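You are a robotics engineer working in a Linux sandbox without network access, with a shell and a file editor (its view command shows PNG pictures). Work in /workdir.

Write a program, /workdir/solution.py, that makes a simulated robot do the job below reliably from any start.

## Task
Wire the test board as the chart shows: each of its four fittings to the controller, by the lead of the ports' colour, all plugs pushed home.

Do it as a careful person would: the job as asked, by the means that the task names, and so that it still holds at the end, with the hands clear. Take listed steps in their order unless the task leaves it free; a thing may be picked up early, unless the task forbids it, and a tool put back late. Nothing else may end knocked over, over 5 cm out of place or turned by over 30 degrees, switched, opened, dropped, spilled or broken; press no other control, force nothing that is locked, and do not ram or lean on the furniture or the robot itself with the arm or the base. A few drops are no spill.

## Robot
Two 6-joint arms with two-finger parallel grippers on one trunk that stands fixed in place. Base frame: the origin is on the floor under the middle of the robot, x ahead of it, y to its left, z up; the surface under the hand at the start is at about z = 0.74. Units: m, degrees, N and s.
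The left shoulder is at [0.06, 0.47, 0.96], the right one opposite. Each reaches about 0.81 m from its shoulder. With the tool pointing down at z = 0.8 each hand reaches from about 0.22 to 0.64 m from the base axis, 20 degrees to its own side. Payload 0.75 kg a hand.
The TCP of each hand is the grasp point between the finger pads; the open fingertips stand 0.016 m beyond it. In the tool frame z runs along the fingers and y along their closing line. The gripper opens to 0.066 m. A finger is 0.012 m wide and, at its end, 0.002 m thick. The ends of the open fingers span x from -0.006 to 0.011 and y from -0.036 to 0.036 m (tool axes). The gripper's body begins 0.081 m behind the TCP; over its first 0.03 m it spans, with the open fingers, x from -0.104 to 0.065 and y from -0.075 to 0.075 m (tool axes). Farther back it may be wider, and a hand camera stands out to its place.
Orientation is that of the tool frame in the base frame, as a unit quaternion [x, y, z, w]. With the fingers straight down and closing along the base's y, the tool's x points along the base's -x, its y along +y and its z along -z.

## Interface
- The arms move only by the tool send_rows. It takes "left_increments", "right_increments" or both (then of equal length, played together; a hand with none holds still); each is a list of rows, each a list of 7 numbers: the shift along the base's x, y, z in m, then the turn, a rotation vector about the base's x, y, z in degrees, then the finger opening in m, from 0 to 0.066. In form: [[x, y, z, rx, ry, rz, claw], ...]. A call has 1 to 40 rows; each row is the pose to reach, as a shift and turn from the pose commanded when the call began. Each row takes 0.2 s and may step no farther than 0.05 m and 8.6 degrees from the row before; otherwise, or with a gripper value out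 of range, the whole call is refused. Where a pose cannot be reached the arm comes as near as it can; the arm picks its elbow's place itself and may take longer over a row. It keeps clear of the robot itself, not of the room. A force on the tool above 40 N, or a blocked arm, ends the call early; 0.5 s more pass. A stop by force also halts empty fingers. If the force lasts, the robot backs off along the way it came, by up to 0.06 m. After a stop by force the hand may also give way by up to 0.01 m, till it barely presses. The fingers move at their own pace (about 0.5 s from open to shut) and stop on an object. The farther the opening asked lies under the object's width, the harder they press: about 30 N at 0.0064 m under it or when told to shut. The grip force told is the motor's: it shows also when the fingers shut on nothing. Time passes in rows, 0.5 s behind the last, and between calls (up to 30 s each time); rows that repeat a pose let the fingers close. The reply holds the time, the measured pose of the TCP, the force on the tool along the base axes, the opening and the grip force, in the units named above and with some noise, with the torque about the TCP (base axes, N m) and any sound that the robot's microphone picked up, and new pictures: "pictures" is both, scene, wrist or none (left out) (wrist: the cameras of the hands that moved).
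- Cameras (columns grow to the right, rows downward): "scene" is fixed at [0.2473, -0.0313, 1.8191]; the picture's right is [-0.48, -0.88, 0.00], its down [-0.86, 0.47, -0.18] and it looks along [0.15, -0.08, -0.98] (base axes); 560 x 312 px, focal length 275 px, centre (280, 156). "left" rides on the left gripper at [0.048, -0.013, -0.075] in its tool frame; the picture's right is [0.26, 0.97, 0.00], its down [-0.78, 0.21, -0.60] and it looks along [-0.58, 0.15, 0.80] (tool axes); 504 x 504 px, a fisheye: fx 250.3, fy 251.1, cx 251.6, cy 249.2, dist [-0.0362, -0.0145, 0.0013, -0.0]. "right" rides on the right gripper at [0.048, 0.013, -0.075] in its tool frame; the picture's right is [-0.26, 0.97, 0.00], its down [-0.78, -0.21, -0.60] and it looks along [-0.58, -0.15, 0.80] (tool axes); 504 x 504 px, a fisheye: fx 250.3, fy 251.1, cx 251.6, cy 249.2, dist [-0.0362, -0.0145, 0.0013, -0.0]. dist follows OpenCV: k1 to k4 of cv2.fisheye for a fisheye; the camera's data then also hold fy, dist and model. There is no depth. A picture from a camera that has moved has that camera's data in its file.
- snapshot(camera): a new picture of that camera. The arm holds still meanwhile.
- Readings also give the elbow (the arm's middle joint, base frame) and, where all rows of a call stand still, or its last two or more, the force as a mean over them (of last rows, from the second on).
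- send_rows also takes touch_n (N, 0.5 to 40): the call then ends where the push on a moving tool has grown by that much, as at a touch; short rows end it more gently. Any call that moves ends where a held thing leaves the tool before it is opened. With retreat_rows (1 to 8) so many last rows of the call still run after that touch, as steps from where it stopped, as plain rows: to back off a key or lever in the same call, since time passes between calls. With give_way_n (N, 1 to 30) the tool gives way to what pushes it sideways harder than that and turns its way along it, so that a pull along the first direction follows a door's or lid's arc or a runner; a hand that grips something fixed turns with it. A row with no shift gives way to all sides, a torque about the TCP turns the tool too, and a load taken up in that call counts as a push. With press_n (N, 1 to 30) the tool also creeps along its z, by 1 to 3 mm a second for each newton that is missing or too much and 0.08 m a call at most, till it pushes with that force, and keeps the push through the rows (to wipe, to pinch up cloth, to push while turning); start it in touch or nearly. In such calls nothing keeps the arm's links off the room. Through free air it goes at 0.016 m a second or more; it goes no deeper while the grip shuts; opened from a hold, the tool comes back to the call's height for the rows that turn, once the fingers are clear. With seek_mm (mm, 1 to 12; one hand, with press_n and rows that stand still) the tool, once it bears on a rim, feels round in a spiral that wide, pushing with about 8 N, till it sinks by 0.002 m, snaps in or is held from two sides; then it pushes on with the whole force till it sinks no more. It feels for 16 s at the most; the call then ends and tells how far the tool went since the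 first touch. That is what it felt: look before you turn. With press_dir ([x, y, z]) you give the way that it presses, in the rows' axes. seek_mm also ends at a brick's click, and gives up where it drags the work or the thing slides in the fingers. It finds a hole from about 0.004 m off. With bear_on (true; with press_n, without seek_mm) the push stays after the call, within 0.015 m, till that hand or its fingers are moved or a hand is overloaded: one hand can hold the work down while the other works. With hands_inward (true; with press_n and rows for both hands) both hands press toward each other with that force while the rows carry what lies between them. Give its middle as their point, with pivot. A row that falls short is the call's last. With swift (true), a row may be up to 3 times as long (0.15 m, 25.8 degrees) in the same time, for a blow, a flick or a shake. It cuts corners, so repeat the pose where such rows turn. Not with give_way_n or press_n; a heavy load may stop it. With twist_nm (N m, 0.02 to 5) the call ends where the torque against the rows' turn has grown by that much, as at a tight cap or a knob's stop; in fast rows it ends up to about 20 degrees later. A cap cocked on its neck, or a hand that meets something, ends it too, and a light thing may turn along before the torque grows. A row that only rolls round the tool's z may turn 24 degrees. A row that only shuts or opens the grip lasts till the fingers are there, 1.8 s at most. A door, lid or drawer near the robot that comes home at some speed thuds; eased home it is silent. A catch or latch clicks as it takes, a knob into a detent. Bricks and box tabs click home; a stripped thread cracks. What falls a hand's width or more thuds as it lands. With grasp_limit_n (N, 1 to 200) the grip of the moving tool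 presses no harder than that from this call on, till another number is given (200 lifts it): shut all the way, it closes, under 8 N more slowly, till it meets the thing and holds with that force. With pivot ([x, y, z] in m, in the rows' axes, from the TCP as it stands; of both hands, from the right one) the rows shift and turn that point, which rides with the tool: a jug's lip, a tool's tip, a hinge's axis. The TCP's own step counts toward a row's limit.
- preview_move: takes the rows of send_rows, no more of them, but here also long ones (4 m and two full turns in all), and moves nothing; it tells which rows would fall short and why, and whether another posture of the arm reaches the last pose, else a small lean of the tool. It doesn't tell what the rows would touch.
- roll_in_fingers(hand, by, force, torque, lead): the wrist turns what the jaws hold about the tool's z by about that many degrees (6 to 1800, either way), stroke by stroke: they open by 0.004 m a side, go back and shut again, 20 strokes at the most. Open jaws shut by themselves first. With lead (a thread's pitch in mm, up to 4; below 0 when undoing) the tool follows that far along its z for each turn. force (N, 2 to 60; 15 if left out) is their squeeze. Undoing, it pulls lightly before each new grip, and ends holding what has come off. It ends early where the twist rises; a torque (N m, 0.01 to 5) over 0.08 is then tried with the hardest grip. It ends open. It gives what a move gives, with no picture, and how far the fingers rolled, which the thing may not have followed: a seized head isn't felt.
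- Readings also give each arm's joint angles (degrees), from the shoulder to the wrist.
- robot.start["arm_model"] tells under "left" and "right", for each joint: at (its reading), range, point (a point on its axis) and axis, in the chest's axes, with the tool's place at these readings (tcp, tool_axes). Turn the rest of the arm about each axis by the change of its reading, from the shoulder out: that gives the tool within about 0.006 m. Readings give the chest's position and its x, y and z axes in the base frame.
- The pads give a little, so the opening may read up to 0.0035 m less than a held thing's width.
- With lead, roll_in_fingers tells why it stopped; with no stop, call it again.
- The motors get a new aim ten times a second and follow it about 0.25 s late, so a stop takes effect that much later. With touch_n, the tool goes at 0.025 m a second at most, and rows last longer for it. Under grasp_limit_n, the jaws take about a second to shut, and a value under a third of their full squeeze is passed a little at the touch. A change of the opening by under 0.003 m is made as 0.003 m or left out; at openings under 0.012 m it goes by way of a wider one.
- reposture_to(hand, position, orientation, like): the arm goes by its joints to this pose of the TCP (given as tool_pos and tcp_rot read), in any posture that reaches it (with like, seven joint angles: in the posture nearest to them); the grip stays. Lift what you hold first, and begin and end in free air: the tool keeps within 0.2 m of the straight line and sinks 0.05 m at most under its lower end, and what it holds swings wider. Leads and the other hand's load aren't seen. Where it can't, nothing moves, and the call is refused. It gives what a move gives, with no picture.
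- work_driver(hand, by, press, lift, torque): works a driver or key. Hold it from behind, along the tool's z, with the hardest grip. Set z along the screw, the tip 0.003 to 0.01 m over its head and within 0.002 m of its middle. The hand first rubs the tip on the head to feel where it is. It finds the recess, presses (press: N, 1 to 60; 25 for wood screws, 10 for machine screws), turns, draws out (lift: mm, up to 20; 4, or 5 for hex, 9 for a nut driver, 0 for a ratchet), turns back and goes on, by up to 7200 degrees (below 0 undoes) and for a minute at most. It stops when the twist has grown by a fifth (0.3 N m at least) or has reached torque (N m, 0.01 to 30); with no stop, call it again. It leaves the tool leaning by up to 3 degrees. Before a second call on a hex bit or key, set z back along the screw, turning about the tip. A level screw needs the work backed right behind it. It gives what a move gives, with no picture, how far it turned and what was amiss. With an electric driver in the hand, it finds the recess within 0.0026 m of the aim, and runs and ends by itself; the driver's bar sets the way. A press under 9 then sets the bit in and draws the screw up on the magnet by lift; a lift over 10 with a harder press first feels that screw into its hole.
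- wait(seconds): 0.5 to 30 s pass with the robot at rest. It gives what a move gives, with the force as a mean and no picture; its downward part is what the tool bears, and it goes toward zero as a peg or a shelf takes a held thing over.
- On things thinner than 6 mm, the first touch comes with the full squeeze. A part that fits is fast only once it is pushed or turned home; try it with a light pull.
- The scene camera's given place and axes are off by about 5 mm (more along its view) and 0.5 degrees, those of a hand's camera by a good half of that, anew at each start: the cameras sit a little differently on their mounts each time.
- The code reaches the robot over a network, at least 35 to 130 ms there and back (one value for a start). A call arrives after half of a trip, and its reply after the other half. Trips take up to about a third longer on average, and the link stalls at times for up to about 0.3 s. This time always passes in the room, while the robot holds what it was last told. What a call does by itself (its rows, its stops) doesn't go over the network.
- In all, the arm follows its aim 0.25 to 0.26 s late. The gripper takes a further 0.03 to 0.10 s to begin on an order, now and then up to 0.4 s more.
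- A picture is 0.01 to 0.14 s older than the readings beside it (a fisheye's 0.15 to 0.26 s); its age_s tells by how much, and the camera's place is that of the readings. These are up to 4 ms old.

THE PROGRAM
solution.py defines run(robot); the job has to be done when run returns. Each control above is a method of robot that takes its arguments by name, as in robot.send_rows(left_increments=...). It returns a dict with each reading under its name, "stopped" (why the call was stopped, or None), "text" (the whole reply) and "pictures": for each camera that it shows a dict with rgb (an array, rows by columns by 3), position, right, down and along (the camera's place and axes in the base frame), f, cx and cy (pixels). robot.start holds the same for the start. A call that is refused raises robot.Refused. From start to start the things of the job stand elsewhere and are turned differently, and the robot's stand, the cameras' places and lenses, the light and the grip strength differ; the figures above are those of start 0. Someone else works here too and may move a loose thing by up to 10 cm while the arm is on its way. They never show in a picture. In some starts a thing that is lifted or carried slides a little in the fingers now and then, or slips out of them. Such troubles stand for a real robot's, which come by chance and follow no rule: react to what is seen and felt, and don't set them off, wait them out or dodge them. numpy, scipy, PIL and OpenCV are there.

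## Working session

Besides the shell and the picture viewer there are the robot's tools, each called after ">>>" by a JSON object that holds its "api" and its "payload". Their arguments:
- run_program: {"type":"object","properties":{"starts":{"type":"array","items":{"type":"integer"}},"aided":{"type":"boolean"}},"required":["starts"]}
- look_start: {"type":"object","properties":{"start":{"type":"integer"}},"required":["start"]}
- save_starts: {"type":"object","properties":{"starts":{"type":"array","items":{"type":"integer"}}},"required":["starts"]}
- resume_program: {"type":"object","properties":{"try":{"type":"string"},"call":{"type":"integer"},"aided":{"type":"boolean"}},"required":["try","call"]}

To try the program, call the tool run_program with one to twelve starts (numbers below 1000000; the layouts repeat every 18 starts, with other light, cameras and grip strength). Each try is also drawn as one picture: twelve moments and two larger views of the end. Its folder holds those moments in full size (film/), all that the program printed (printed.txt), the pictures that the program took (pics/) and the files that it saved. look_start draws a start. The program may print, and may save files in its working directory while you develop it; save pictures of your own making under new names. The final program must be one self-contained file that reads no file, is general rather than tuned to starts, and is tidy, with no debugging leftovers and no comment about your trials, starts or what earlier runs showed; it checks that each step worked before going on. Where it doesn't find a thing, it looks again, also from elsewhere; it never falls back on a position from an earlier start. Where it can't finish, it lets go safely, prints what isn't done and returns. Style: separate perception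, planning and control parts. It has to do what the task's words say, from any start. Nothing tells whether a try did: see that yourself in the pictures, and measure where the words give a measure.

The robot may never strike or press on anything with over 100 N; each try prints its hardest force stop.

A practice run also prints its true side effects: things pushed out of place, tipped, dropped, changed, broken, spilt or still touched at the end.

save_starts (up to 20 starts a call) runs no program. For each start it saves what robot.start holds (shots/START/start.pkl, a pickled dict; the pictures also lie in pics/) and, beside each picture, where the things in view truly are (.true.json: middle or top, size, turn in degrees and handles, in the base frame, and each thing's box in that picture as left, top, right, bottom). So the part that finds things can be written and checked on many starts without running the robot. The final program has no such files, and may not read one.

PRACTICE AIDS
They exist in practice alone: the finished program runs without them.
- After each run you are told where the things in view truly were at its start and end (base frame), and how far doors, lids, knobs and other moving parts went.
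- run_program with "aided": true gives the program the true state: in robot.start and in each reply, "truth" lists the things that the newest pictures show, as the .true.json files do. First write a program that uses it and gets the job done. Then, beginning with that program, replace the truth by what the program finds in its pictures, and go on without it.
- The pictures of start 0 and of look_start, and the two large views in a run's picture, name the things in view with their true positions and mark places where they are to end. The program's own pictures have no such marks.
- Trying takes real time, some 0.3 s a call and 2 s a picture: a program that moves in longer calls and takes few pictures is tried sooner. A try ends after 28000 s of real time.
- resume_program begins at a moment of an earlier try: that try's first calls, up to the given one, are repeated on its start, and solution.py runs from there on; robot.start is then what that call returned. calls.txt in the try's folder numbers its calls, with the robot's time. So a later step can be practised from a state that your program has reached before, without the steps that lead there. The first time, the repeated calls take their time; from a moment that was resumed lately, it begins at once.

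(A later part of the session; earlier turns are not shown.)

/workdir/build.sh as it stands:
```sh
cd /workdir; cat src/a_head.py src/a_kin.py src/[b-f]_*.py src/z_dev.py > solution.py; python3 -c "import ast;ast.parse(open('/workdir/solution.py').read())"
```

View /workdir/tmp/b.png

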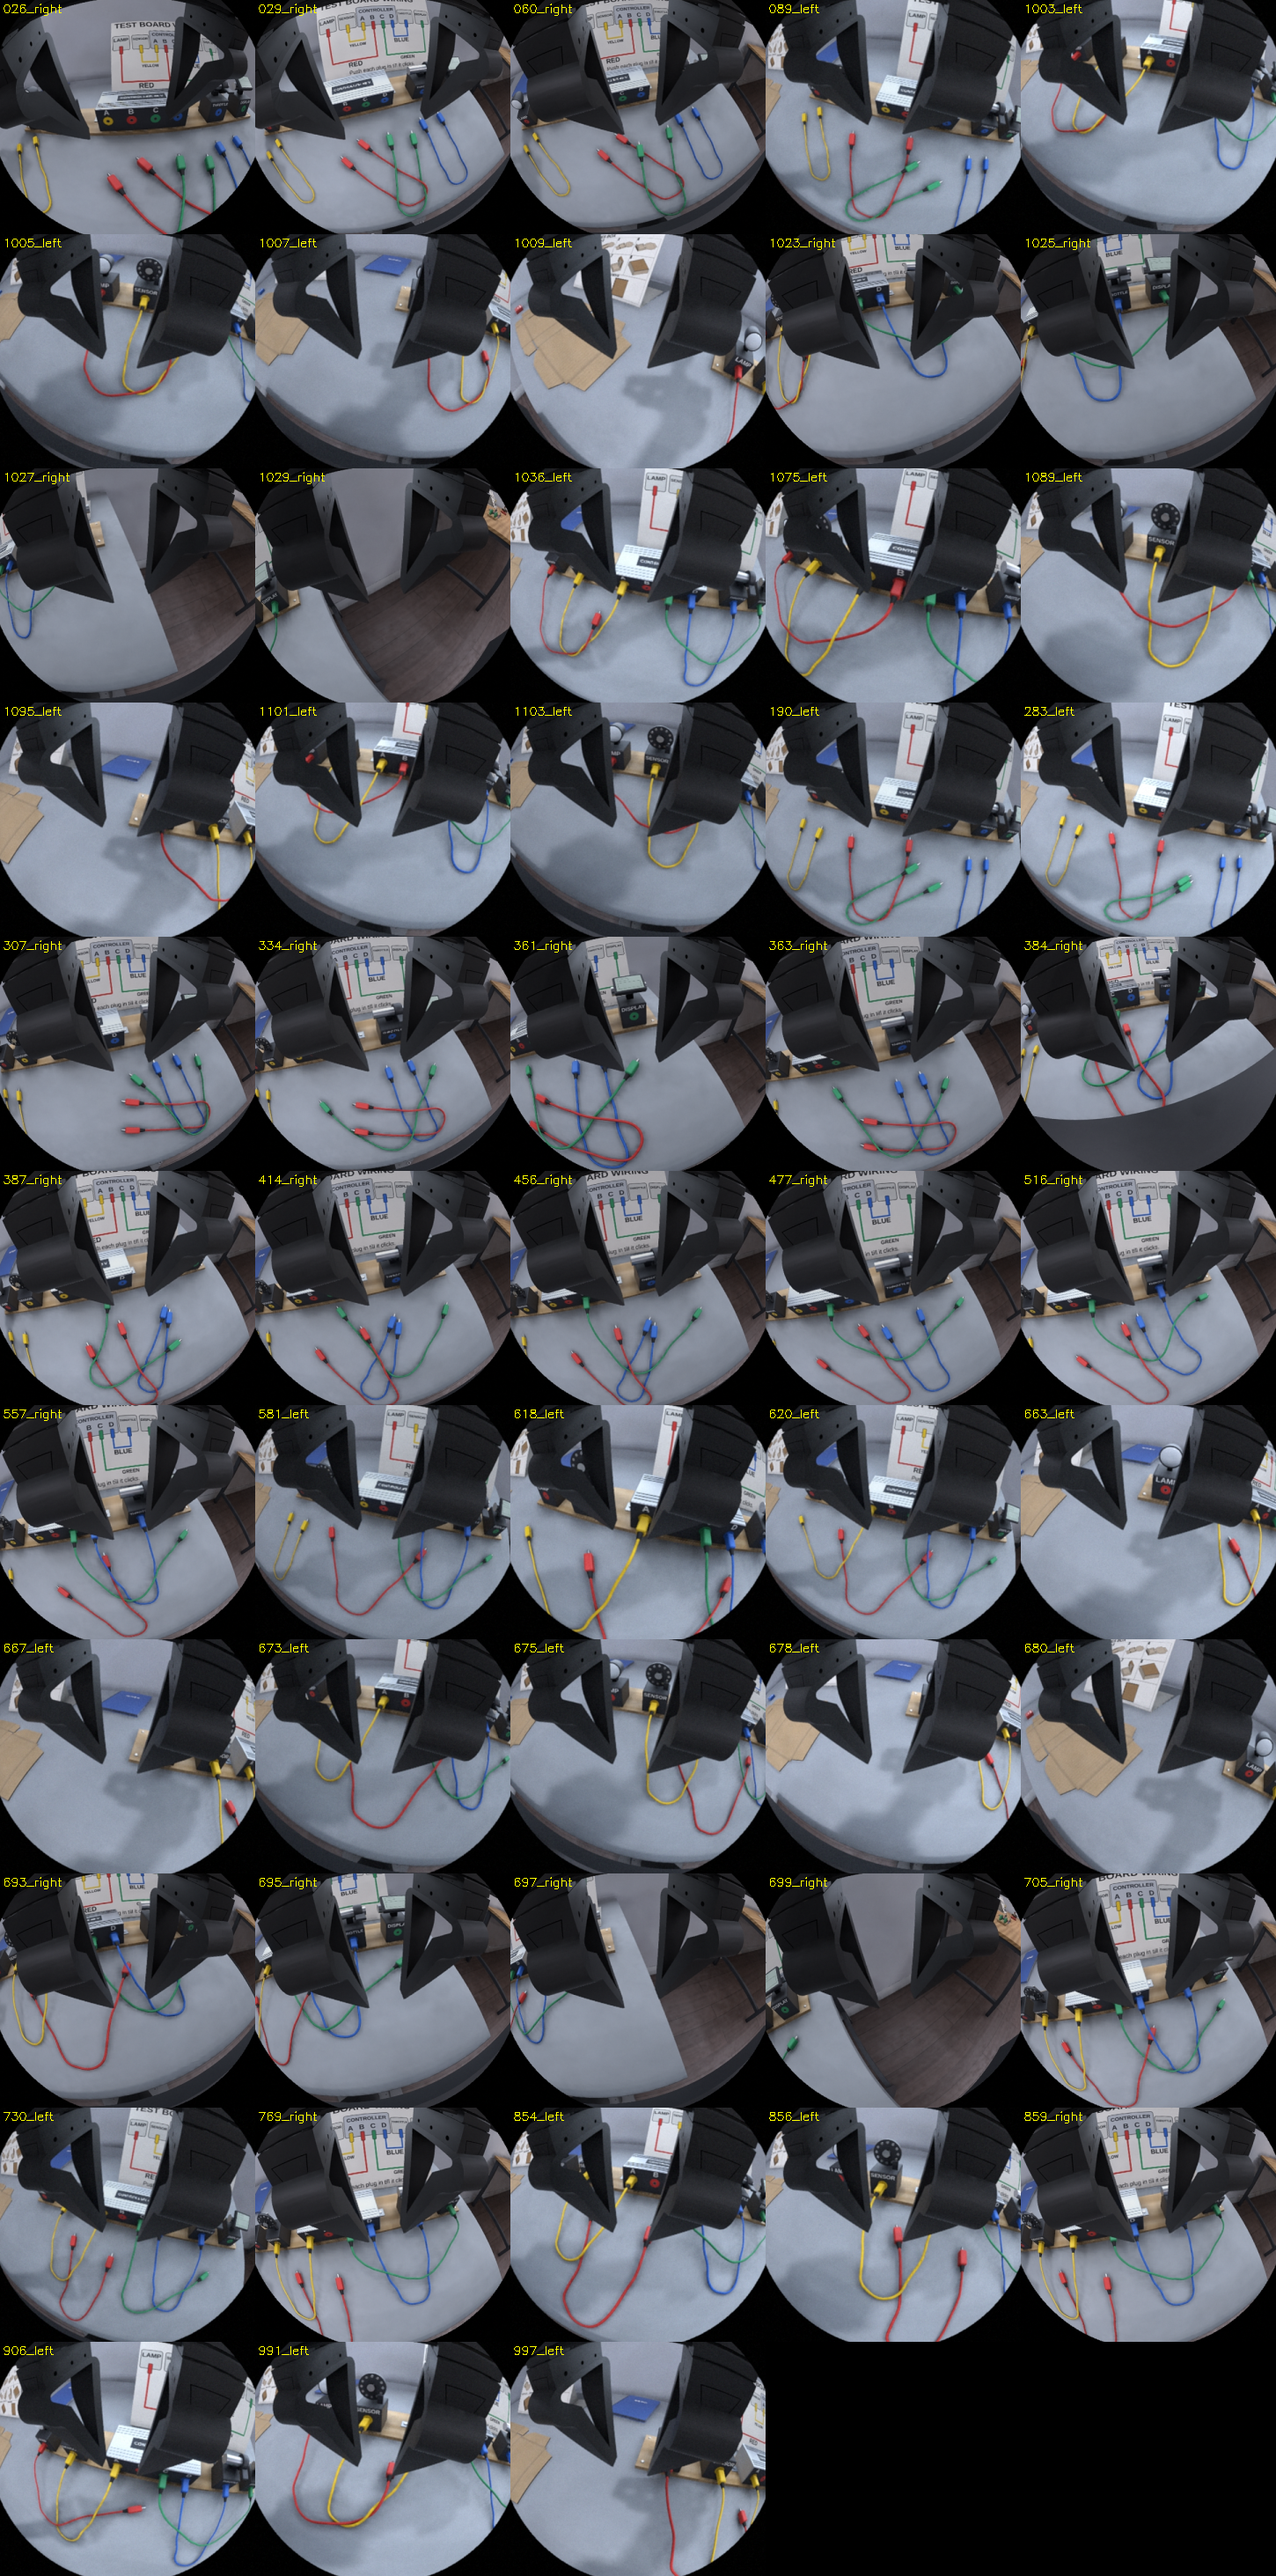

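View /workdir/tmp/a.png

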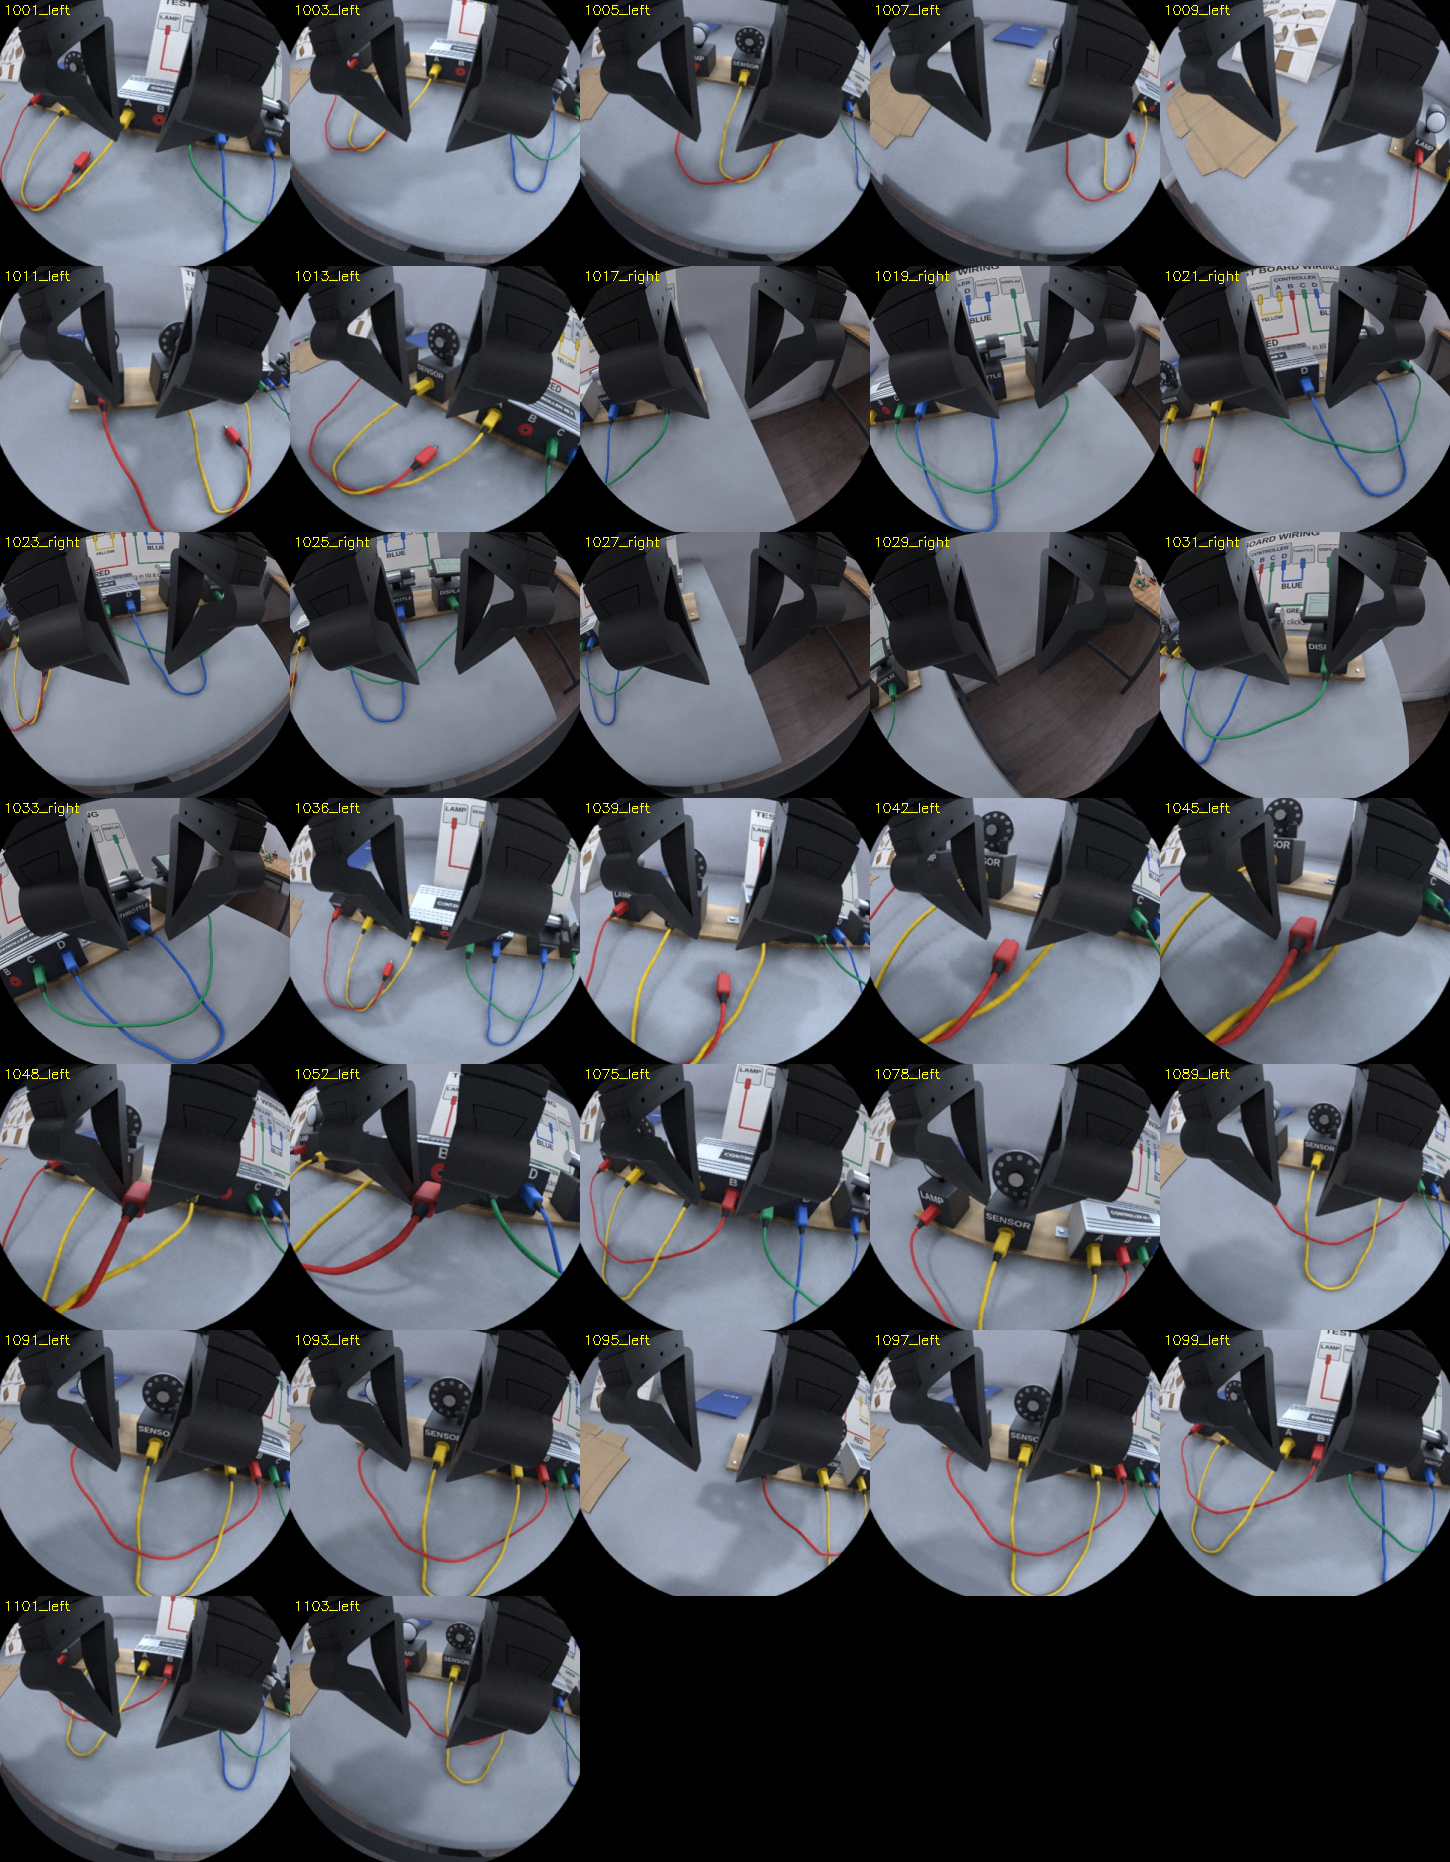

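```bash
cd /workdir && sh build.sh && md5sum solution.py
```

```text
70e091eb46afc5fd255d44dad7e3a9e9  solution.py
```

>>> {"api": "run_program", "payload": {"starts": [332,326,327], "aided": true}}

```text
start 332: the program ran to its end; ended at 1610 s after 1178 calls; force stops 8, the hardest at 40 N; side effects: none; picture: runs/046_start332/film.png
truly, at the start (base frame, m): red lead middle [0.292, -0.03, 0.744]; red plug middle [0.366, 0.063, 0.747], turned -55.0 degrees; red plug middle [0.402, 0.014, 0.747], turned -54.0 degrees; yellow lead middle [0.342, 0.233, 0.743]; yellow plug middle [0.413, 0.329, 0.747], turned -51.0 degrees; yellow plug middle [0.45, 0.282, 0.747], turned -51.0 degrees; blue lead middle [0.296, -0.182, 0.743]; blue plug middle [0.412, -0.208, 0.747], turned -88.0 degrees; blue plug middle [0.41, -0.148, 0.747], turned -88.0 degrees; green lead middle [0.275, -0.058, 0.746]; green plug middle [0.381, -0.105, 0.747], turned -98.0 degrees; green plug middle [0.395, -0.049, 0.747], turned -95.0 degrees; wiring chart middle [0.74, -0.113, 0.873], turned -92.0 degrees
truly, at the end (base frame, m): red lead middle [0.39, 0.174, 0.769]; red plug middle [0.479, 0.31, 0.78], turned -90.0 degrees; red plug middle [0.479, 0.035, 0.779], turned -91.0 degrees; yellow lead middle [0.367, 0.143, 0.76]; yellow plug middle [0.479, 0.2, 0.779], turned -90.0 degrees; yellow plug middle [0.479, 0.085, 0.779], turned -90.0 degrees; blue lead middle [0.368, -0.122, 0.759]; blue plug middle [0.479, -0.18, 0.779], turned -90.0 degrees; blue plug middle [0.479, -0.065, 0.779], turned -90.0 degrees; green lead middle [0.392, -0.152, 0.767]; green plug middle [0.479, -0.29, 0.779], turned -90.0 degrees; green plug middle [0.479, -0.015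, 0.779], turned -90.0 degrees; brown box lid flap middle [0.375, 0.583, 0.741], turned to 0.0 degrees (shut 90.0, open 0.0); brown box right lid wing middle [0.264, 0.681, 0.741], turned to 0.0 degrees (shut 90.0, open 0.0); brown box lid middle [0.375, 0.684, 0.741], turned to 0.0 degrees (shut 90.0, open 0.0); brown box left lid wing middle [0.486, 0.681, 0.741], turned to 0.0 degrees (shut 90.0, open 0.0)
truly, parts that move: brown box lid flap turns from 90 (shut) to 0 (open) degrees: 0 at the start, 0 to 0 on the way, 0 at the end; brown box lid turns from 90 (shut) to 0 (open) degrees: 0 at the start, 0 to 0 on the way, 0 at the end; brown box right lid wing turns from 90 (shut) to 0 (open) degrees: 0 at the start, 0 to 0 on the way, 0 at the end; brown box left lid wing turns from 90 (shut) to 0 (open) degrees: 0 at the start, 0 to 0 on the way, 0 at the end

start 326: the program ran to its end; ended at 718 s after 511 calls; force stops 0; side effects: none; picture: runs/046_start326/film.png
truly, at the start (base frame, m): red lead middle [0.334, 0.115, 0.743]; red plug middle [0.449, 0.086, 0.747], turned -119.0 degrees; red plug middle [0.421, 0.033, 0.747], turned -119.0 degrees; yellow lead middle [0.389, 0.281, 0.743]; yellow plug middle [0.502, 0.243, 0.747], turned -123.0 degrees; yellow plug middle [0.469, 0.193, 0.747], turned -123.0 degrees; blue lead middle [0.395, -0.283, 0.743]; blue plug middle [0.511, -0.307, 0.747], turned -87.0 degrees; blue plug middle [0.508, -0.248, 0.747], turned -87.0 degrees; green lead middle [0.381, -0.07, 0.743]; green plug middle [0.499, -0.086, 0.747], turned -83.0 degrees; green plug middle [0.492, -0.027, 0.747], turned -83.0 degrees
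truly, at the end (base frame, m): red lead middle [0.441, 0.121, 0.764]; red plug middle [0.529, 0.26, 0.778], turned -90.0 degrees; red plug middle [0.529, -0.015, 0.778], turned -90.0 degrees; yellow lead middle [0.418, 0.092, 0.76]; yellow plug middle [0.529, 0.15, 0.779], turned -90.0 degrees; yellow plug middle [0.529, 0.035, 0.779], turned -90.0 degrees; blue lead middle [0.431, -0.169, 0.757]; blue plug middle [0.529, -0.115, 0.779], turned -89.0 degrees; blue plug middle [0.529, -0.23, 0.779], turned -90.0 degrees; green lead middle [0.442, -0.201, 0.764]; green plug middle [0.529, -0.34, 0.779], turned -90.0 degrees; green plug middle [0.529, -0.065, 0.778], turned -90.0 degrees; brown box lid flap middle [0.425, 0.533, 0.741], turned to 0.0 degrees (shut 90.0, open 0.0); brown box right lid wing middle [0.314, 0.631, 0.741], turned to 0.0 degrees (shut 90.0, open 0.0); brown box lid middle [0.425, 0.634, 0.741], turned to 0.0 degrees (shut 90.0, open 0.0); brown box left lid wing middle [0.536, 0.631, 0.741], turned to 0.0 degrees (shut 90.0, open 0.0)
truly, parts that move: brown box lid flap turns from 90 (shut) to 0 (open) degrees: 0 at the start, 0 to 0 on the way, 0 at the end; brown box right lid wing turns from 90 (shut) to 0 (open) degrees: 0 at the start, 0 to 0 on the way, 0 at the end; brown box lid turns from 90 (shut) to 0 (open) degrees: 0 at the start, 0 to 0 on the way, 0 at the end; brown box left lid wing turns from 90 (shut) to 0 (open) degrees: 0 at the start, 0 to 0 on the way, 0 at the end; brown box right back ear turns from 90 (shut) to 0 (open) degrees: 0 at the start, 0 to 0 on the way, 0 at the end

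start 327: the program ran to its end; ended at 771 s after 539 calls; force stops 0; side effects: none; picture: runs/046_start327/film.png
truly, at the start (base frame, m): red lead middle [0.324, 0.167, 0.743]; red plug middle [0.442, 0.167, 0.747], turned -105.0 degrees; red plug middle [0.427, 0.109, 0.747], turned -105.0 degrees; yellow lead middle [0.323, 0.35, 0.743]; yellow plug middle [0.442, 0.358, 0.747], turned -101.0 degrees; yellow plug middle [0.43, 0.299, 0.747], turned -101.0 degrees; blue lead middle [0.302, -0.155, 0.743]; blue plug middle [0.41, -0.205, 0.747], turned -100.0 degrees; blue plug middle [0.421, -0.146, 0.747], turned -100.0 degrees; green lead middle [0.34, -0.064, 0.743]; green plug middle [0.457, -0.048, 0.747], turned -68.0 degrees; green plug middle [0.434, 0.007, 0.747], turned -68.0 degrees; brown box lid flap middle [0.375, 0.683, 0.741], turned to 0.0 degrees (shut 90.0, open 0.0)
truly, at the end (base frame, m): red lead middle [0.392, 0.271, 0.761]; red plug middle [0.479, 0.41, 0.779], turned -89.0 degrees; red plug middle [0.479, 0.135, 0.779], turned -90.0 degrees; yellow lead middle [0.368, 0.243, 0.758]; yellow plug middle [0.479, 0.3, 0.779], turned -90.0 degrees; yellow plug middle [0.479, 0.185, 0.779], turned -90.0 degrees; blue lead middle [0.368, -0.023, 0.759]; blue plug middle [0.479, -0.08, 0.779], turned -90.0 degrees; blue plug middle [0.479, 0.035, 0.779], turned -90.0 degrees; green lead middle [0.392, -0.051, 0.763]; green plug middle [0.479, -0.19, 0.778], turned -90.0 degrees; green plug middle [0.479, 0.085, 0.779], turned -90.0 degrees; brown box lid flap middle [0.375, 0.683, 0.741], turned to 0.0 degrees (shut 90.0, open 0.0); brown box right lid wing middle [0.264, 0.781, 0.741], turned to 0.0 degrees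 (shut 90.0, open 0.0); brown box lid middle [0.375, 0.784, 0.741], turned to 0.0 degrees (shut 90.0, open 0.0)
truly, parts that move: brown box lid flap turns from 90 (shut) to 0 (open) degrees: 0 at the start, 0 to 0 on the way, 0 at the end; brown box right lid wing turns from 90 (shut) to 0 (open) degrees: 0 at the start, 0 to 0 on the way, 0 at the end; brown box lid turns from 90 (shut) to 0 (open) degrees: 0 at the start, 0 to 0 on the way, 0 at the end; brown box left lid wing turns from 90 (shut) to 0 (open) degrees: 0 at the start, 0 to 0 on the way, 0 at the end
```

```bash
cd /workdir && cp tmp/release_044.py solution.py && grep -E "PLAN|push|SETBACK|follow|LAY|AGAIN|HEARD|END" runs/046_start332/notes.txt | cut -c1-230
```

```text
24 PLAN green [ 0.394 -0.042  0.747] -4 to [ 0.492 -0.006  0.779] right 20 0 0 12.8 0 True 
37 LAY [ 0.352 -0.008  0.747] 0.8298 
49 PLAN red [0.362 0.07  0.747] 37 to [0.488 0.314 0.779] left 20 0 0 4.9 0 True 
62 LAY [0.405 0.151 0.747] 0.6623 
72 PLAN green [ 0.374 -0.006  0.747] -45 to [ 0.493 -0.01   0.779] left 20 0 0 2.7 0 True 
83 LAY [0.407 0.076 0.747] 0.4465 
93 PLAN red [0.401 0.149 0.747] 13 to [0.492 0.314 0.779] left 30 0 0 4.7 0 True 
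105 LAY [0.354 0.039 0.747] 0.3125 
117 PLAN blue [ 0.4   -0.144  0.747] 3 to [ 0.495 -0.061  0.779] right 25 0 0 0.0 0 False 
146 push [ 9.5 -0.4  0.2] snap 12 None true [0.479, -0.065, 0.778] yaw 0.0 tilt 92 est-true [0.9 3.5 1.8]
147 follow [ 9.6 -0.2  0.1]  12 None true [0.479, -0.065, 0.778] yaw 0.0 tilt 91 est-true [1.1 3.8 1.7]
155 PLAN red [0.393 0.014 0.747] 6 to [0.494 0.039 0.779] right 30 0 0 7.3 0 True 
167 LAY [ 0.355 -0.124  0.747] 0.2928 
177 PLAN blue [ 0.417 -0.202  0.747] -25 to [ 0.495 -0.176  0.779] right 25 0 0 0.0 0 False 
207 push [ 8.5 -0.   0.4] snap 12 None true [0.478, -0.18, 0.779] yaw -1.0 tilt 89 est-true [1.  3.6 0.6]
208 follow [10.  -0.1  0. ]  12 None true [0.479, -0.18, 0.779] yaw -1.0 tilt 89 est-true [1.6 3.5 0.3]
216 PLAN red [0.357 0.043 0.747] -6 to [0.492 0.314 0.779] left 20 0 0 4.4 0 True 
230 LAY [0.408 0.151 0.747] 0.2591 
242 PLAN green [0.38  0.068 0.747] -6 to [ 0.494 -0.011  0.779] left 30 0 0 1.0 0 False 
274 push [12.9  1.5 -1. ] snap 18 None true [0.479, -0.015, 0.78] yaw 0.0 tilt 86 est-true [ 3.4  5.8 -2. ]
275 follow [12.9  1.4 -1.1]  18 None true [0.479, -0.015, 0.781] yaw 0.0 tilt 86 est-true [ 3.4  5.7 -3. ]
283 PLAN yellow [0.448 0.287 0.747] 40 to [0.493 0.089 0.779] left 25 0 0 0.0 0 False 
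316 push [ 5.9 -0.2 -0.7]  27 None true [0.47, 0.082, 0.783] yaw 0.0 tilt 83 est-true [ 4.7  7.1 -4.4]
338 push [ 9.7  2.4 -3. ]  27 None true [0.474, 0.085, 0.782] yaw 0.0 tilt 82 est-true [ 4.7  6.9 -3.7]
358 push [9. 2. 1.]  27 stopped in row 3 (left hand): the force on the tool passed its limit at 40 N (the readings are from after the stop); the commanded pose is now the measured one true [0.475, 0.085, 0.782] yaw 0.0 tilt 82 est
360 LAY [0.408 0.251 0.747] 0.263 
372 PLAN red [ 0.341 -0.114  0.747] -53 to [0.493 0.039 0.779] left 30 0 0 0.8 0 False 
405 push [ 3.4 -1.5 -1. ]  24 stopped in row 3 (left hand): the arm was blocked; the commanded pose is now the measured one true [0.469, 0.032, 0.781] yaw -1.0 tilt 84 est-true [ 3.3  5.7 -3.1]
427 push [ 9.6  2.  -3.2]  27 stopped in row 3 (left hand): the arm was blocked; the commanded pose is now the measured one true [0.475, 0.035, 0.782] yaw 0.0 tilt 84 est-true [ 3.1  5.9 -3.5]
448 push [ 3.4 -0.5 -1.4]  27 stopped in row 3 (left hand): the arm was blocked; the commanded pose is now the measured one true [0.469, 0.033, 0.779] yaw 0.0 tilt 84 est-true [ 3.1  5.4 -2.8]
450 LAY [0.408 0.038 0.747] 0.2956 
460 PLAN red [0.405 0.038 0.747] 1 to [0.493 0.039 0.779] left 25 0 0 0.1 0 False 
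491 push [10.7  0.6 -0.2] snap 15 None true [0.479, 0.035, 0.78] yaw 0.0 tilt 88 est-true [-0.2  4.8 -1. ]
492 follow [10.7  0.7 -0.2]  15 None true [0.479, 0.035, 0.78] yaw 0.0 tilt 88 est-true [-0.2  4.8 -0.9]
500 PLAN yellow [0.4   0.25  0.747] 3 to [0.493 0.089 0.779] left 15 0 0 1.2 0 False 
532 push [ 9.5  1.8 -2.1]  24 stopped in row 3 (left hand): the force on the tool passed its limit at 40 N (the readings are from after the stop); the commanded pose is now the measured one true [0.475, 0.085, 0.781] yaw 0.0 tilt 
553 push [ 8.5  1.6 -3.5]  27 stopped in row 3 (left hand): the force on the tool passed its limit at 40 N (the readings are from after the stop); the commanded pose is now the measured one true [0.475, 0.085, 0.782] yaw 0.0 tilt 
573 push [9.2 1.5 0.1]  27 stopped in row 2 (left hand): the force on the tool passed its limit at 40 N (the readings are from after the stop); the commanded pose is now the measured one true [0.475, 0.085, 0.782] yaw 0.0 tilt 83 
575 LAY [0.382 0.251 0.747] 0.3261 
589 PLAN green [ 0.392 -0.094  0.747] -49 to [ 0.495 -0.287  0.779] right 25 0 0 0.4 0 False 
599 LAY [ 0.409 -0.125  0.747] 0.3233 
609 PLAN green [ 0.415 -0.136  0.747] -18 to [ 0.495 -0.287  0.779] right 25 0 0 0.4 0 False 
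637 push [8.5 0.1 0.5] snap 15 None true [0.479, -0.29, 0.779] yaw 0.0 tilt 91 est-true [0.2 3.7 0.4]
638 follow [8.8 0.  0.3]  15 None true [0.479, -0.29, 0.779] yaw 0.0 tilt 91 est-true [0.5 3.7 0.2]
646 PLAN yellow [0.392 0.31  0.747] 11 to [0.492 0.204 0.779] left 20 7 0 1.7 0 False 
679 push [10.1  2.2 -1.7]  27 None true [0.475, 0.2, 0.782] yaw 0.0 tilt 82 est-true [ 2.6  6.2 -4.2]
700 push [ 6.6 -1.5 -0.8]  27 None true [0.47, 0.196, 0.786] yaw 0.0 tilt 82 est-true [ 4.2  6.8 -5.3]
722 push [11.5  1.8 -0.8]  27 None true [0.475, 0.2, 0.782] yaw 0.0 tilt 83 est-true [ 4.1  6.3 -5.6]
724 LAY [0.407 0.304 0.747] 0.3233 
736 PLAN yellow [0.433 0.254 0.747] 14 to [0.493 0.089 0.779] left 25 0 0 0.3 0 False 
767 push [ 8.8  2.8 -1.2]  27 stopped in row 3 (left hand): the force on the tool passed its limit at 40 N (the readings are from after the stop); the commanded pose is now the measured one true [0.475, 0.085, 0.782] yaw 0.0 tilt 
789 push [ 9.4  1.7 -3.1]  27 stopped in row 3 (left hand): the force on the tool passed its limit at 40 N (the readings are from after the stop); the commanded pose is now the measured one true [0.475, 0.085, 0.782] yaw 0.0 tilt 
808 push [10.2  2.3 -0. ]  24 stopped in row 3 (left hand): the force on the tool passed its limit at 40 N (the readings are from after the stop); the commanded pose is now the measured one true [0.475, 0.085, 0.782] yaw 0.0 tilt 
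810 LAY [0.408 0.089 0.747] 0.3136 
820 PLAN yellow [0.404 0.296 0.747] 45 to [0.492 0.204 0.779] left 25 0 0 0.2 0 False 
854 push [10.7  2.  -1.9]  27 None true [0.475, 0.2, 0.781] yaw 0.0 tilt 84 est-true [ 3.5  6.  -3.6]
873 push [ 6.  -1.4 -1.9]  27 None true [0.47, 0.197, 0.783] yaw 0.0 tilt 84 est-true [ 3.7  5.8 -3.7]
893 push [ 5.5 -1.3 -2.4]  27 None true [0.47, 0.196, 0.779] yaw 0.0 tilt 83 est-true [ 3.1  6.7 -3.9]
895 LAY [0.407 0.216 0.747] 0.3103 
905 PLAN yellow [0.399 0.216 0.747] 2 to [0.492 0.204 0.779] left 20 0 0 0.7 0 False 
939 push [10.9  1.8 -2.3]  27 None true [0.475, 0.2, 0.782] yaw 0.0 tilt 83 est-true [ 3.7  6.  -4.9]
958 push [ 4.4 -1.5 -1.6]  27 None true [0.47, 0.197, 0.784] yaw -1.0 tilt 83 est-true [ 1.9  5.5 -4. ]
977 push [12.5  2.   0.6] snap 24 None true [0.479, 0.2, 0.781] yaw -1.0 tilt 85 est-true [ 1.3  5.8 -3.2]
978 follow [12.4  1.7  0.4]  24 None true [0.479, 0.2, 0.781] yaw 0.0 tilt 85 est-true [ 1.2  5.6 -3.3]
986 PLAN yellow [0.41  0.084 0.747] -25 to [0.493 0.089 0.779] left 25 0 0 0.8 0 False 
1017 push [12.7  1.7 -1.1] snap 18 None true [0.479, 0.085, 0.78] yaw 0.0 tilt 86 est-true [ 1.9  5.7 -2.2]
1018 follow [12.7  1.7 -1.1]  18 None true [0.479, 0.085, 0.78] yaw 0.0 tilt 86 est-true [ 1.9  5.7 -2.2]
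1026 PLAN red [0.433 0.166 0.747] 27 to [0.492 0.314 0.779] left 25 0 0 0.7 0 False 
1060 push [10.3  1.6 -1.2]  27 None true [0.475, 0.31, 0.782] yaw 0.0 tilt 83 est-true [ 2.4  5.7 -4. ]
1081 push [ 9.2  1.6 -2.1]  27 None true [0.475, 0.31, 0.782] yaw 0.0 tilt 83 est-true [ 1.2  5.2 -3.1]
1102 push [ 6.4  1.2 -0.7]  27 None true [0.471, 0.309, 0.781] yaw 0.0 tilt 83 est-true [ 2.4  6.2 -4.1]
1104 LAY [0.407 0.151 0.747] 0.3231 
1120 PLAN red [0.466 0.133 0.747] -23 to [0.492 0.314 0.779] left 20 0 0 1.9 0 False 
1152 push [11.8  1.2 -1. ] snap 24 None true [0.479, 0.31, 0.781] yaw 0.0 tilt 85 est-true [ 0.1  4.9 -2.8]
1153 follow [11.9  1.1 -1.3]  24 None true [0.479, 0.31, 0.781] yaw 0.0 tilt 85 est-true [ 0.2  4.7 -2.9]
1177 END 8  
```

```bash
cd /workdir && awk '$1>=283 && $1<=360' runs/046_start332/notes.txt | cut -c1-200; cat src/c_cal.py src/a_kin.py
```

```text
283 KNOT rg 0 0 0 0 
283 map 
283 PLAN yellow [0.448 0.287 0.747] 40 to [0.493 0.089 0.779] left 25 0 0 0.0 0 False 
287 settle 0.0021 0 
288 settle 0.0011 1 
289 pick 1.0 true [0.45, 0.282, 0.747] yaw 39.0 tilt 90 est-true [-1.7  4.3  0.3]
292 pick 1.0 true [0.45, 0.282, 0.747] yaw 39.0 tilt 90 est-true [-1.6  4.4 -0. ]
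293 held [-0.2  1.2 12.8] [0.7 0.1 0.2] 0.0127 
295 inhand 0.7077 [ 5.3  2.2 -3.7] [ 0.  -6.8  0. ] true [0.417, 0.28, 0.815] yaw 39.0 tilt 90 est-true [ 1.2  9.2 -3.7]
297 settle 0.0019 0 
298 inhand 0.7231 [0.2 0.1 0.1] [0. 0. 0.] true [0.434, 0.082, 0.781] yaw 0.0 tilt 82 est-true [ 3.1  6.4 -3.9]
298 ring 0.5972 [-0.2  0.5  0.4] 
300 near [-8.3  1.7 -1.1] 
301 near [-6.2 -0.3 -0.3] 
302 near [-4.7 -1.6  0. ] 
303 near [-3.1 -1.7 -0. ] 
303 before [-3.1 -1.7 -0. ] true [0.462, 0.081, 0.783] yaw 0.0 tilt 83 est-true [ 3.7  6.5 -3.9]
304 step 0 [-1.2 -1.2  0.3] 
305 step 0 [ 1.5 -1.5 -0.5] 
306 step 0 [ 3.  -0.2 -0.3] 
307 step 0 [ 4.2 -0.4 -0.3] 
308 step 0 [ 4.9 -0.8 -0.3] 
309 step 3 [ 4.9 -0.6 -0.5] 
310 step 6 [ 5.1 -0.6 -0.7] 
311 step 9 [ 5.3 -0.6 -0.7] 
312 step 12 [ 5.4 -0.6 -0.7] 
313 step 15 [ 5.6 -0.4 -0.6] 
314 step 18 [ 5.7 -0.4 -0.6] 
315 step 21 [ 5.8 -0.3 -0.7] 
316 step 24 [ 5.9 -0.2 -0.7] 
316 push [ 5.9 -0.2 -0.7]  27 None true [0.47, 0.082, 0.783] yaw 0.0 tilt 83 est-true [ 4.7  7.1 -4.4]
319 inhand 0.7077 [-0.  0. -0.] [0. 0. 0.] true [0.432, 0.08, 0.78] yaw 0.0 tilt 83 est-true [ 3.9  6.8 -3.5]
319 ring 0.6528 [-0.   0.6  0.2] 
321 near [-8.6  0.4 -0.7] 
322 near [-6.   0.5 -0.1] 
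323 near [-4.  -0.2  0.7] 
324 near [-2.1  0.5  0.3] 
324 before [-2.1  0.5  0.3] true [0.463, 0.083, 0.785] yaw 0.0 tilt 83 est-true [ 3.9  6.8 -3.6]
325 step 0 [ 0.2 -0.1  0.5] 
326 step 0 [ 1.4 -0.2 -0.7] 
327 step 0 [ 3.2  0.8 -0.4] 
328 step 0 [ 4.5  0.7 -0.8] 
329 step 0 [ 4.9 -0.1 -1.6] 
330 step 3 [ 5.  -0.1 -1.8] 
331 step 6 [ 6.2  2.2 -2.7] 
332 step 9 [ 7.4  2.2 -2.6] 
333 step 9 [ 7.7  2.1 -2.7] 
334 step 12 [ 7.9  2.1 -2.8] 
335 step 15 [ 8.1  2.2 -3. ] 
336 step 18 [ 8.8  2.1 -3. ] 
337 step 21 [ 9.1  2.1 -3.1] 
338 step 24 [ 9.7  2.4 -3. ] 
338 push [ 9.7  2.4 -3. ]  27 None true [0.474, 0.085, 0.782] yaw 0.0 tilt 82 est-true [ 4.7  6.9 -3.7]
341 inhand 0.7385 [-0.5 -0.1  0. ] [0. 0. 0.] true [0.434, 0.084, 0.782] yaw 0.0 tilt 82 est-true [ 3.3  6.1 -4.3]
341 ring 0.5833 [-0.1  0.4  0.4] 
343 near [-8.7  0.   0.3] 
344 near [-6.7  1.  -0.3] 
345 near [-4.4 -0.2  0. ] 
346 near [-2.1 -0.2  0.2] 
346 before [-2.1 -0.2  0.2] true [0.464, 0.083, 0.781] yaw 0.0 tilt 82 est-true [ 2.7  6.  -3.5]
347 step 0 [-0.7  0.5 -0.5] 
348 step 0 [-0.3  0.4 -0.3] 
349 step 3 [4.5 2.4 1.3] 
350 step 3 [6.5 2.1 1.1] 
351 step 3 [7.  2.1 1.1] 
352 step 6 [7.5 2.2 1. ] 
353 step 9 [7.7 2.1 0.9] 
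354 step 12 [8.5 2.  0.6] 
355 step 15 [8.9 1.9 0.5] 
356 step 18 [9.5 2.  0.6] 
357 step 21 [9.7 2.1 0.7] 
358 step 24 [9. 2. 1.] 
358 push [9. 2. 1.]  27 stopped in row 3 (left hand): the force on the tool passed its limit at 40 N (the readings are from after the stop); the commanded pose is now the measured one true [0.475, 0.0
360 LAY [0.408 0.251 0.747] 0.263 

# ---------------------------------------------------------------- perception: the board and the arms' errors

class ArmModel:
    """Where a hand and its camera truly are: the read joints have offsets, and the camera sits off its place."""

    SPREAD = np.array([1.5, 1, 1, 2.5, 2.5, 3.5] + [0.003] * 3 + [0.3] * 3)
    USUAL_JOINTS = np.array([40.0, 25, 75, 0, 55, 40])

    def __init__(self, start, side):
        self.chain = Kinematics(start, side)
        joints = np.array(start[f"{side}_joint angles"])[self.chain.used]
        picture = start["pictures"][side]
        camera = Pose(picture["position"], orthonormal(np.array([picture[k] for k in ("right", "down", "along")]).T))
        self.mount = self.chain.forward(joints)[0].inverse() @ camera
        self.error = np.zeros(12)

    def tool(self, joints):
        return self.chain.forward(joints + self.error[:6])[0]

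    def camera(self, joints, error):
        return self.chain.forward(joints + error[:6])[0] @ self.mount @ Pose(error[6:9], turn(error[9:]))

    def joints_for(self, tool):
        """The joint readings that bring the tool truly to a pose in the usual posture, and whether they can be had."""
        joints, reached = self.chain.inverse(tool, self.USUAL_JOINTS)
        if joints[4] < 0:
            flipped = np.r_[joints[:3], wrap(joints[3] + 180), -joints[4], wrap(joints[5] + 180)]
            joints, reached = self.chain.inverse(tool, flipped)
        joints = joints - self.error[:6]
        return joints, reached and np.all((joints > self.chain.low + 1) & (joints < self.chain.high - 1))


class Port:
    """A socket on the board, and what is known of the plug in it."""

    def __init__(self, colour, centre):
        self.colour, self.centre = colour, np.array(centre)
        self.plugged = False
        self.side, self.joints = None, None  # the arm that put the plug in, and its joints then
        self.standout = 0.0  # how far the plug looked to stand out when it had just snapped in
        self.failures = 0


class Board:
    """The row of ports. It is fitted to all the sightings so far, together with the errors of both arms."""

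    def __init__(self, models):
        self.models = models
        self.heading = 0.0
        self.ports = []
        self.sightings = []

    @property
    def complete(self):
        return len(self.ports) == 2 * len(COLOURS)

    @property
    def axis(self):
        """The way in which a plug goes in."""
        return frame(self.heading)[:, 0]

    def gap(self, points):
        """How far points lie in front of the ports' faces."""
        return (self.ports[0].centre - points) @ self.axis

    def seat(self, port, standoff=-PIN_LENGTH, roll=0.0):
        """The pose of a plug in line with a port, its tip so far in front of the face."""
        return Pose(port.centre - (PIN_TIP + standoff) * self.axis, frame(self.heading, 0, roll))

    def open_table(self, eye, colour, places):
        """Which places lie in front of the ports, and are not seen through a seated plug of that colour."""
        clear, rays = self.gap(places) > 0.005, unit(places - eye)
        for port in self.ports:
            if port.colour == colour and port.plugged:
                for point in self.seat(port).place([[-0.01, 0, 0], [0, 0, 0], [0.01, 0, 0]]):
                    clear &= np.linalg.norm(np.cross(rays, point - eye), axis=1) > 0.013
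        return clear

    def record(self, side, joints, view):
        """Keeps the rings that a picture shows."""
        local = view.pose.inverse()
        rings = [(colour, local.place(centre)) for colour, centre in find_rings(view, self.heading)]
        if rings:
            self.sightings.append((side, joints, rings))

    def _cameras(self, errors):
        return [self.models[side].camera(joints, errors[side]) for side, joints, _ in self.sightings]

    def _seen_rings(self):
        cameras = self._cameras({side: model.error for side, model in self.models.items()})
        return [(index, colour, local, cameras[index].place(local))
                for index, (_, _, rings) in enumerate(self.sightings) for colour, local in rings]

    def gather_ports(self):
        """Groups the rings seen into ports, at most two of a colour, from left to right."""
        self.ports = []
        seen = self._seen_rings()
        if not seen:
            return
        front = np.median([place[0] for *_, place in seen])
        for colour in COLOURS:
            places = np.array([p for _, c, _, p in seen if c == colour and abs(p[0] - front) < 0.07]).reshape(-1, 3)
            for _ in range(2):
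                if len(places):
                    close = np.abs(places[:, None, 1] - places[:, 1]) < 0.045
                    group = close[np.argmax(close.sum(1))]
                    self.ports.append(Port(colour, np.median(places[group], axis=0)))
                    places = places[np.abs(places[:, 1] - self.ports[-1].centre[1]) > 0.06]
        self.ports.sort(key=lambda port: -port.centre[1])

    def refine(self):
        """Fits the row of ports and the errors of both arms to all the rings seen so far."""
        matches = []
        for index, colour, local, place in self._seen_rings():
            gaps = [np.linalg.norm(port.centre - place) if port.colour == colour else 1 for port in self.ports]
            if min(gaps) < 0.055:
                matches.append((index, int(np.argmin(gaps)), local))
        views, ports, seen = (np.array(column) for column in zip(*matches))
        ranges = np.linalg.norm(seen, axis=1)

        def centres(x):
            along = x[27:]
            return np.c_[np.full(len(along), x[24]), along, np.full(len(along), x[26])] @ frame(x[25]).T

        def misfit(x):
            cameras = self._cameras({"left": x[:12], "right": x[12:24]})
            eyes, axes = np.array([c.p for c in cameras]), np.array([c.R for c in cameras])
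            expected = np.einsum("ni,nij->nj", centres(x)[ports] - eyes[views], axes[views])
            return np.r_[250 * (unit(expected) - unit(seen)).ravel(),
                         (np.linalg.norm(expected, axis=1) - ranges) / (0.15 * ranges ** 2)]

        local = np.array([port.centre for port in self.ports]) @ frame(self.heading)
        prior = np.r_[np.zeros(24), np.median(local[:, 0]), 0, PORT_Z, local[:, 1]]
        spread = np.r_[ArmModel.SPREAD, ArmModel.SPREAD, 0.05, 5, 0.001, np.full(len(local), 0.05)]
        x = robust_fit(misfit, prior, spread, (20, 6, 2, 0.8, 0.6))
        self.models["left"].error, self.models["right"].error, self.heading = x[:12], x[12:24], x[25]
        for port, centre in zip(self.ports, centres(x)):
            port.centre = centre


class Kinematics:
    """One arm's chain of six joints; angles in degrees."""

    def __init__(self, start, side):
        model = start["arm_model"][side]
        chest = Pose(start["chest position"], np.array(start["chest axes"]).T)
        self.used = [i for i, axis in enumerate(model["axis"]) if any(axis)]
        self.zero = np.array(model["at"])[self.used]
        self.low, self.high = np.array(model["range"])[self.used].T
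        self.points = chest.place(np.array(model["point"])[self.used])
        self.axes = unit(np.array(model["axis"])[self.used] @ chest.R.T)
        self.tool = chest @ Pose(model["tcp"], orthonormal(np.array(model["tool_axes"]).T))

    def forward(self, joints):
        """The tool's pose, and how it shifts (m) and turns (rad) per radian of each joint."""
        p, R = np.zeros(3), np.eye(3)
        axes, points = np.empty((6, 3)), np.empty((6, 3))
        for i, angle in enumerate(joints - self.zero):
            axes[i], points[i] = R @ self.axes[i], p + R @ self.points[i]
            R = R @ turn(self.axes[i] * angle)
            p = points[i] - R @ self.points[i]
        tool = Pose(p, R) @ self.tool
        return tool, np.vstack([np.cross(axes, tool.p - points).T, axes.T])

    def inverse(self, goal, joints):
        """The angles for the goal, searched from the given ones, and whether they reach it."""
        for _ in range(25):
            tool, slope = self.forward(joints)
            error = np.r_[goal.p - tool.p, np.radians(turn_of(goal.R @ tool.R.T))]
            if np.abs(error).max() < 1e-5:
                return joints, True
            step = np.linalg.solve(slope.T @ slope + 1e-6 * np.eye(6), slope.T @ error)
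            joints = np.clip(joints + np.degrees(step) * min(1, 0.4 / np.abs(step).max()), self.low, self.high)
        return joints, False
```

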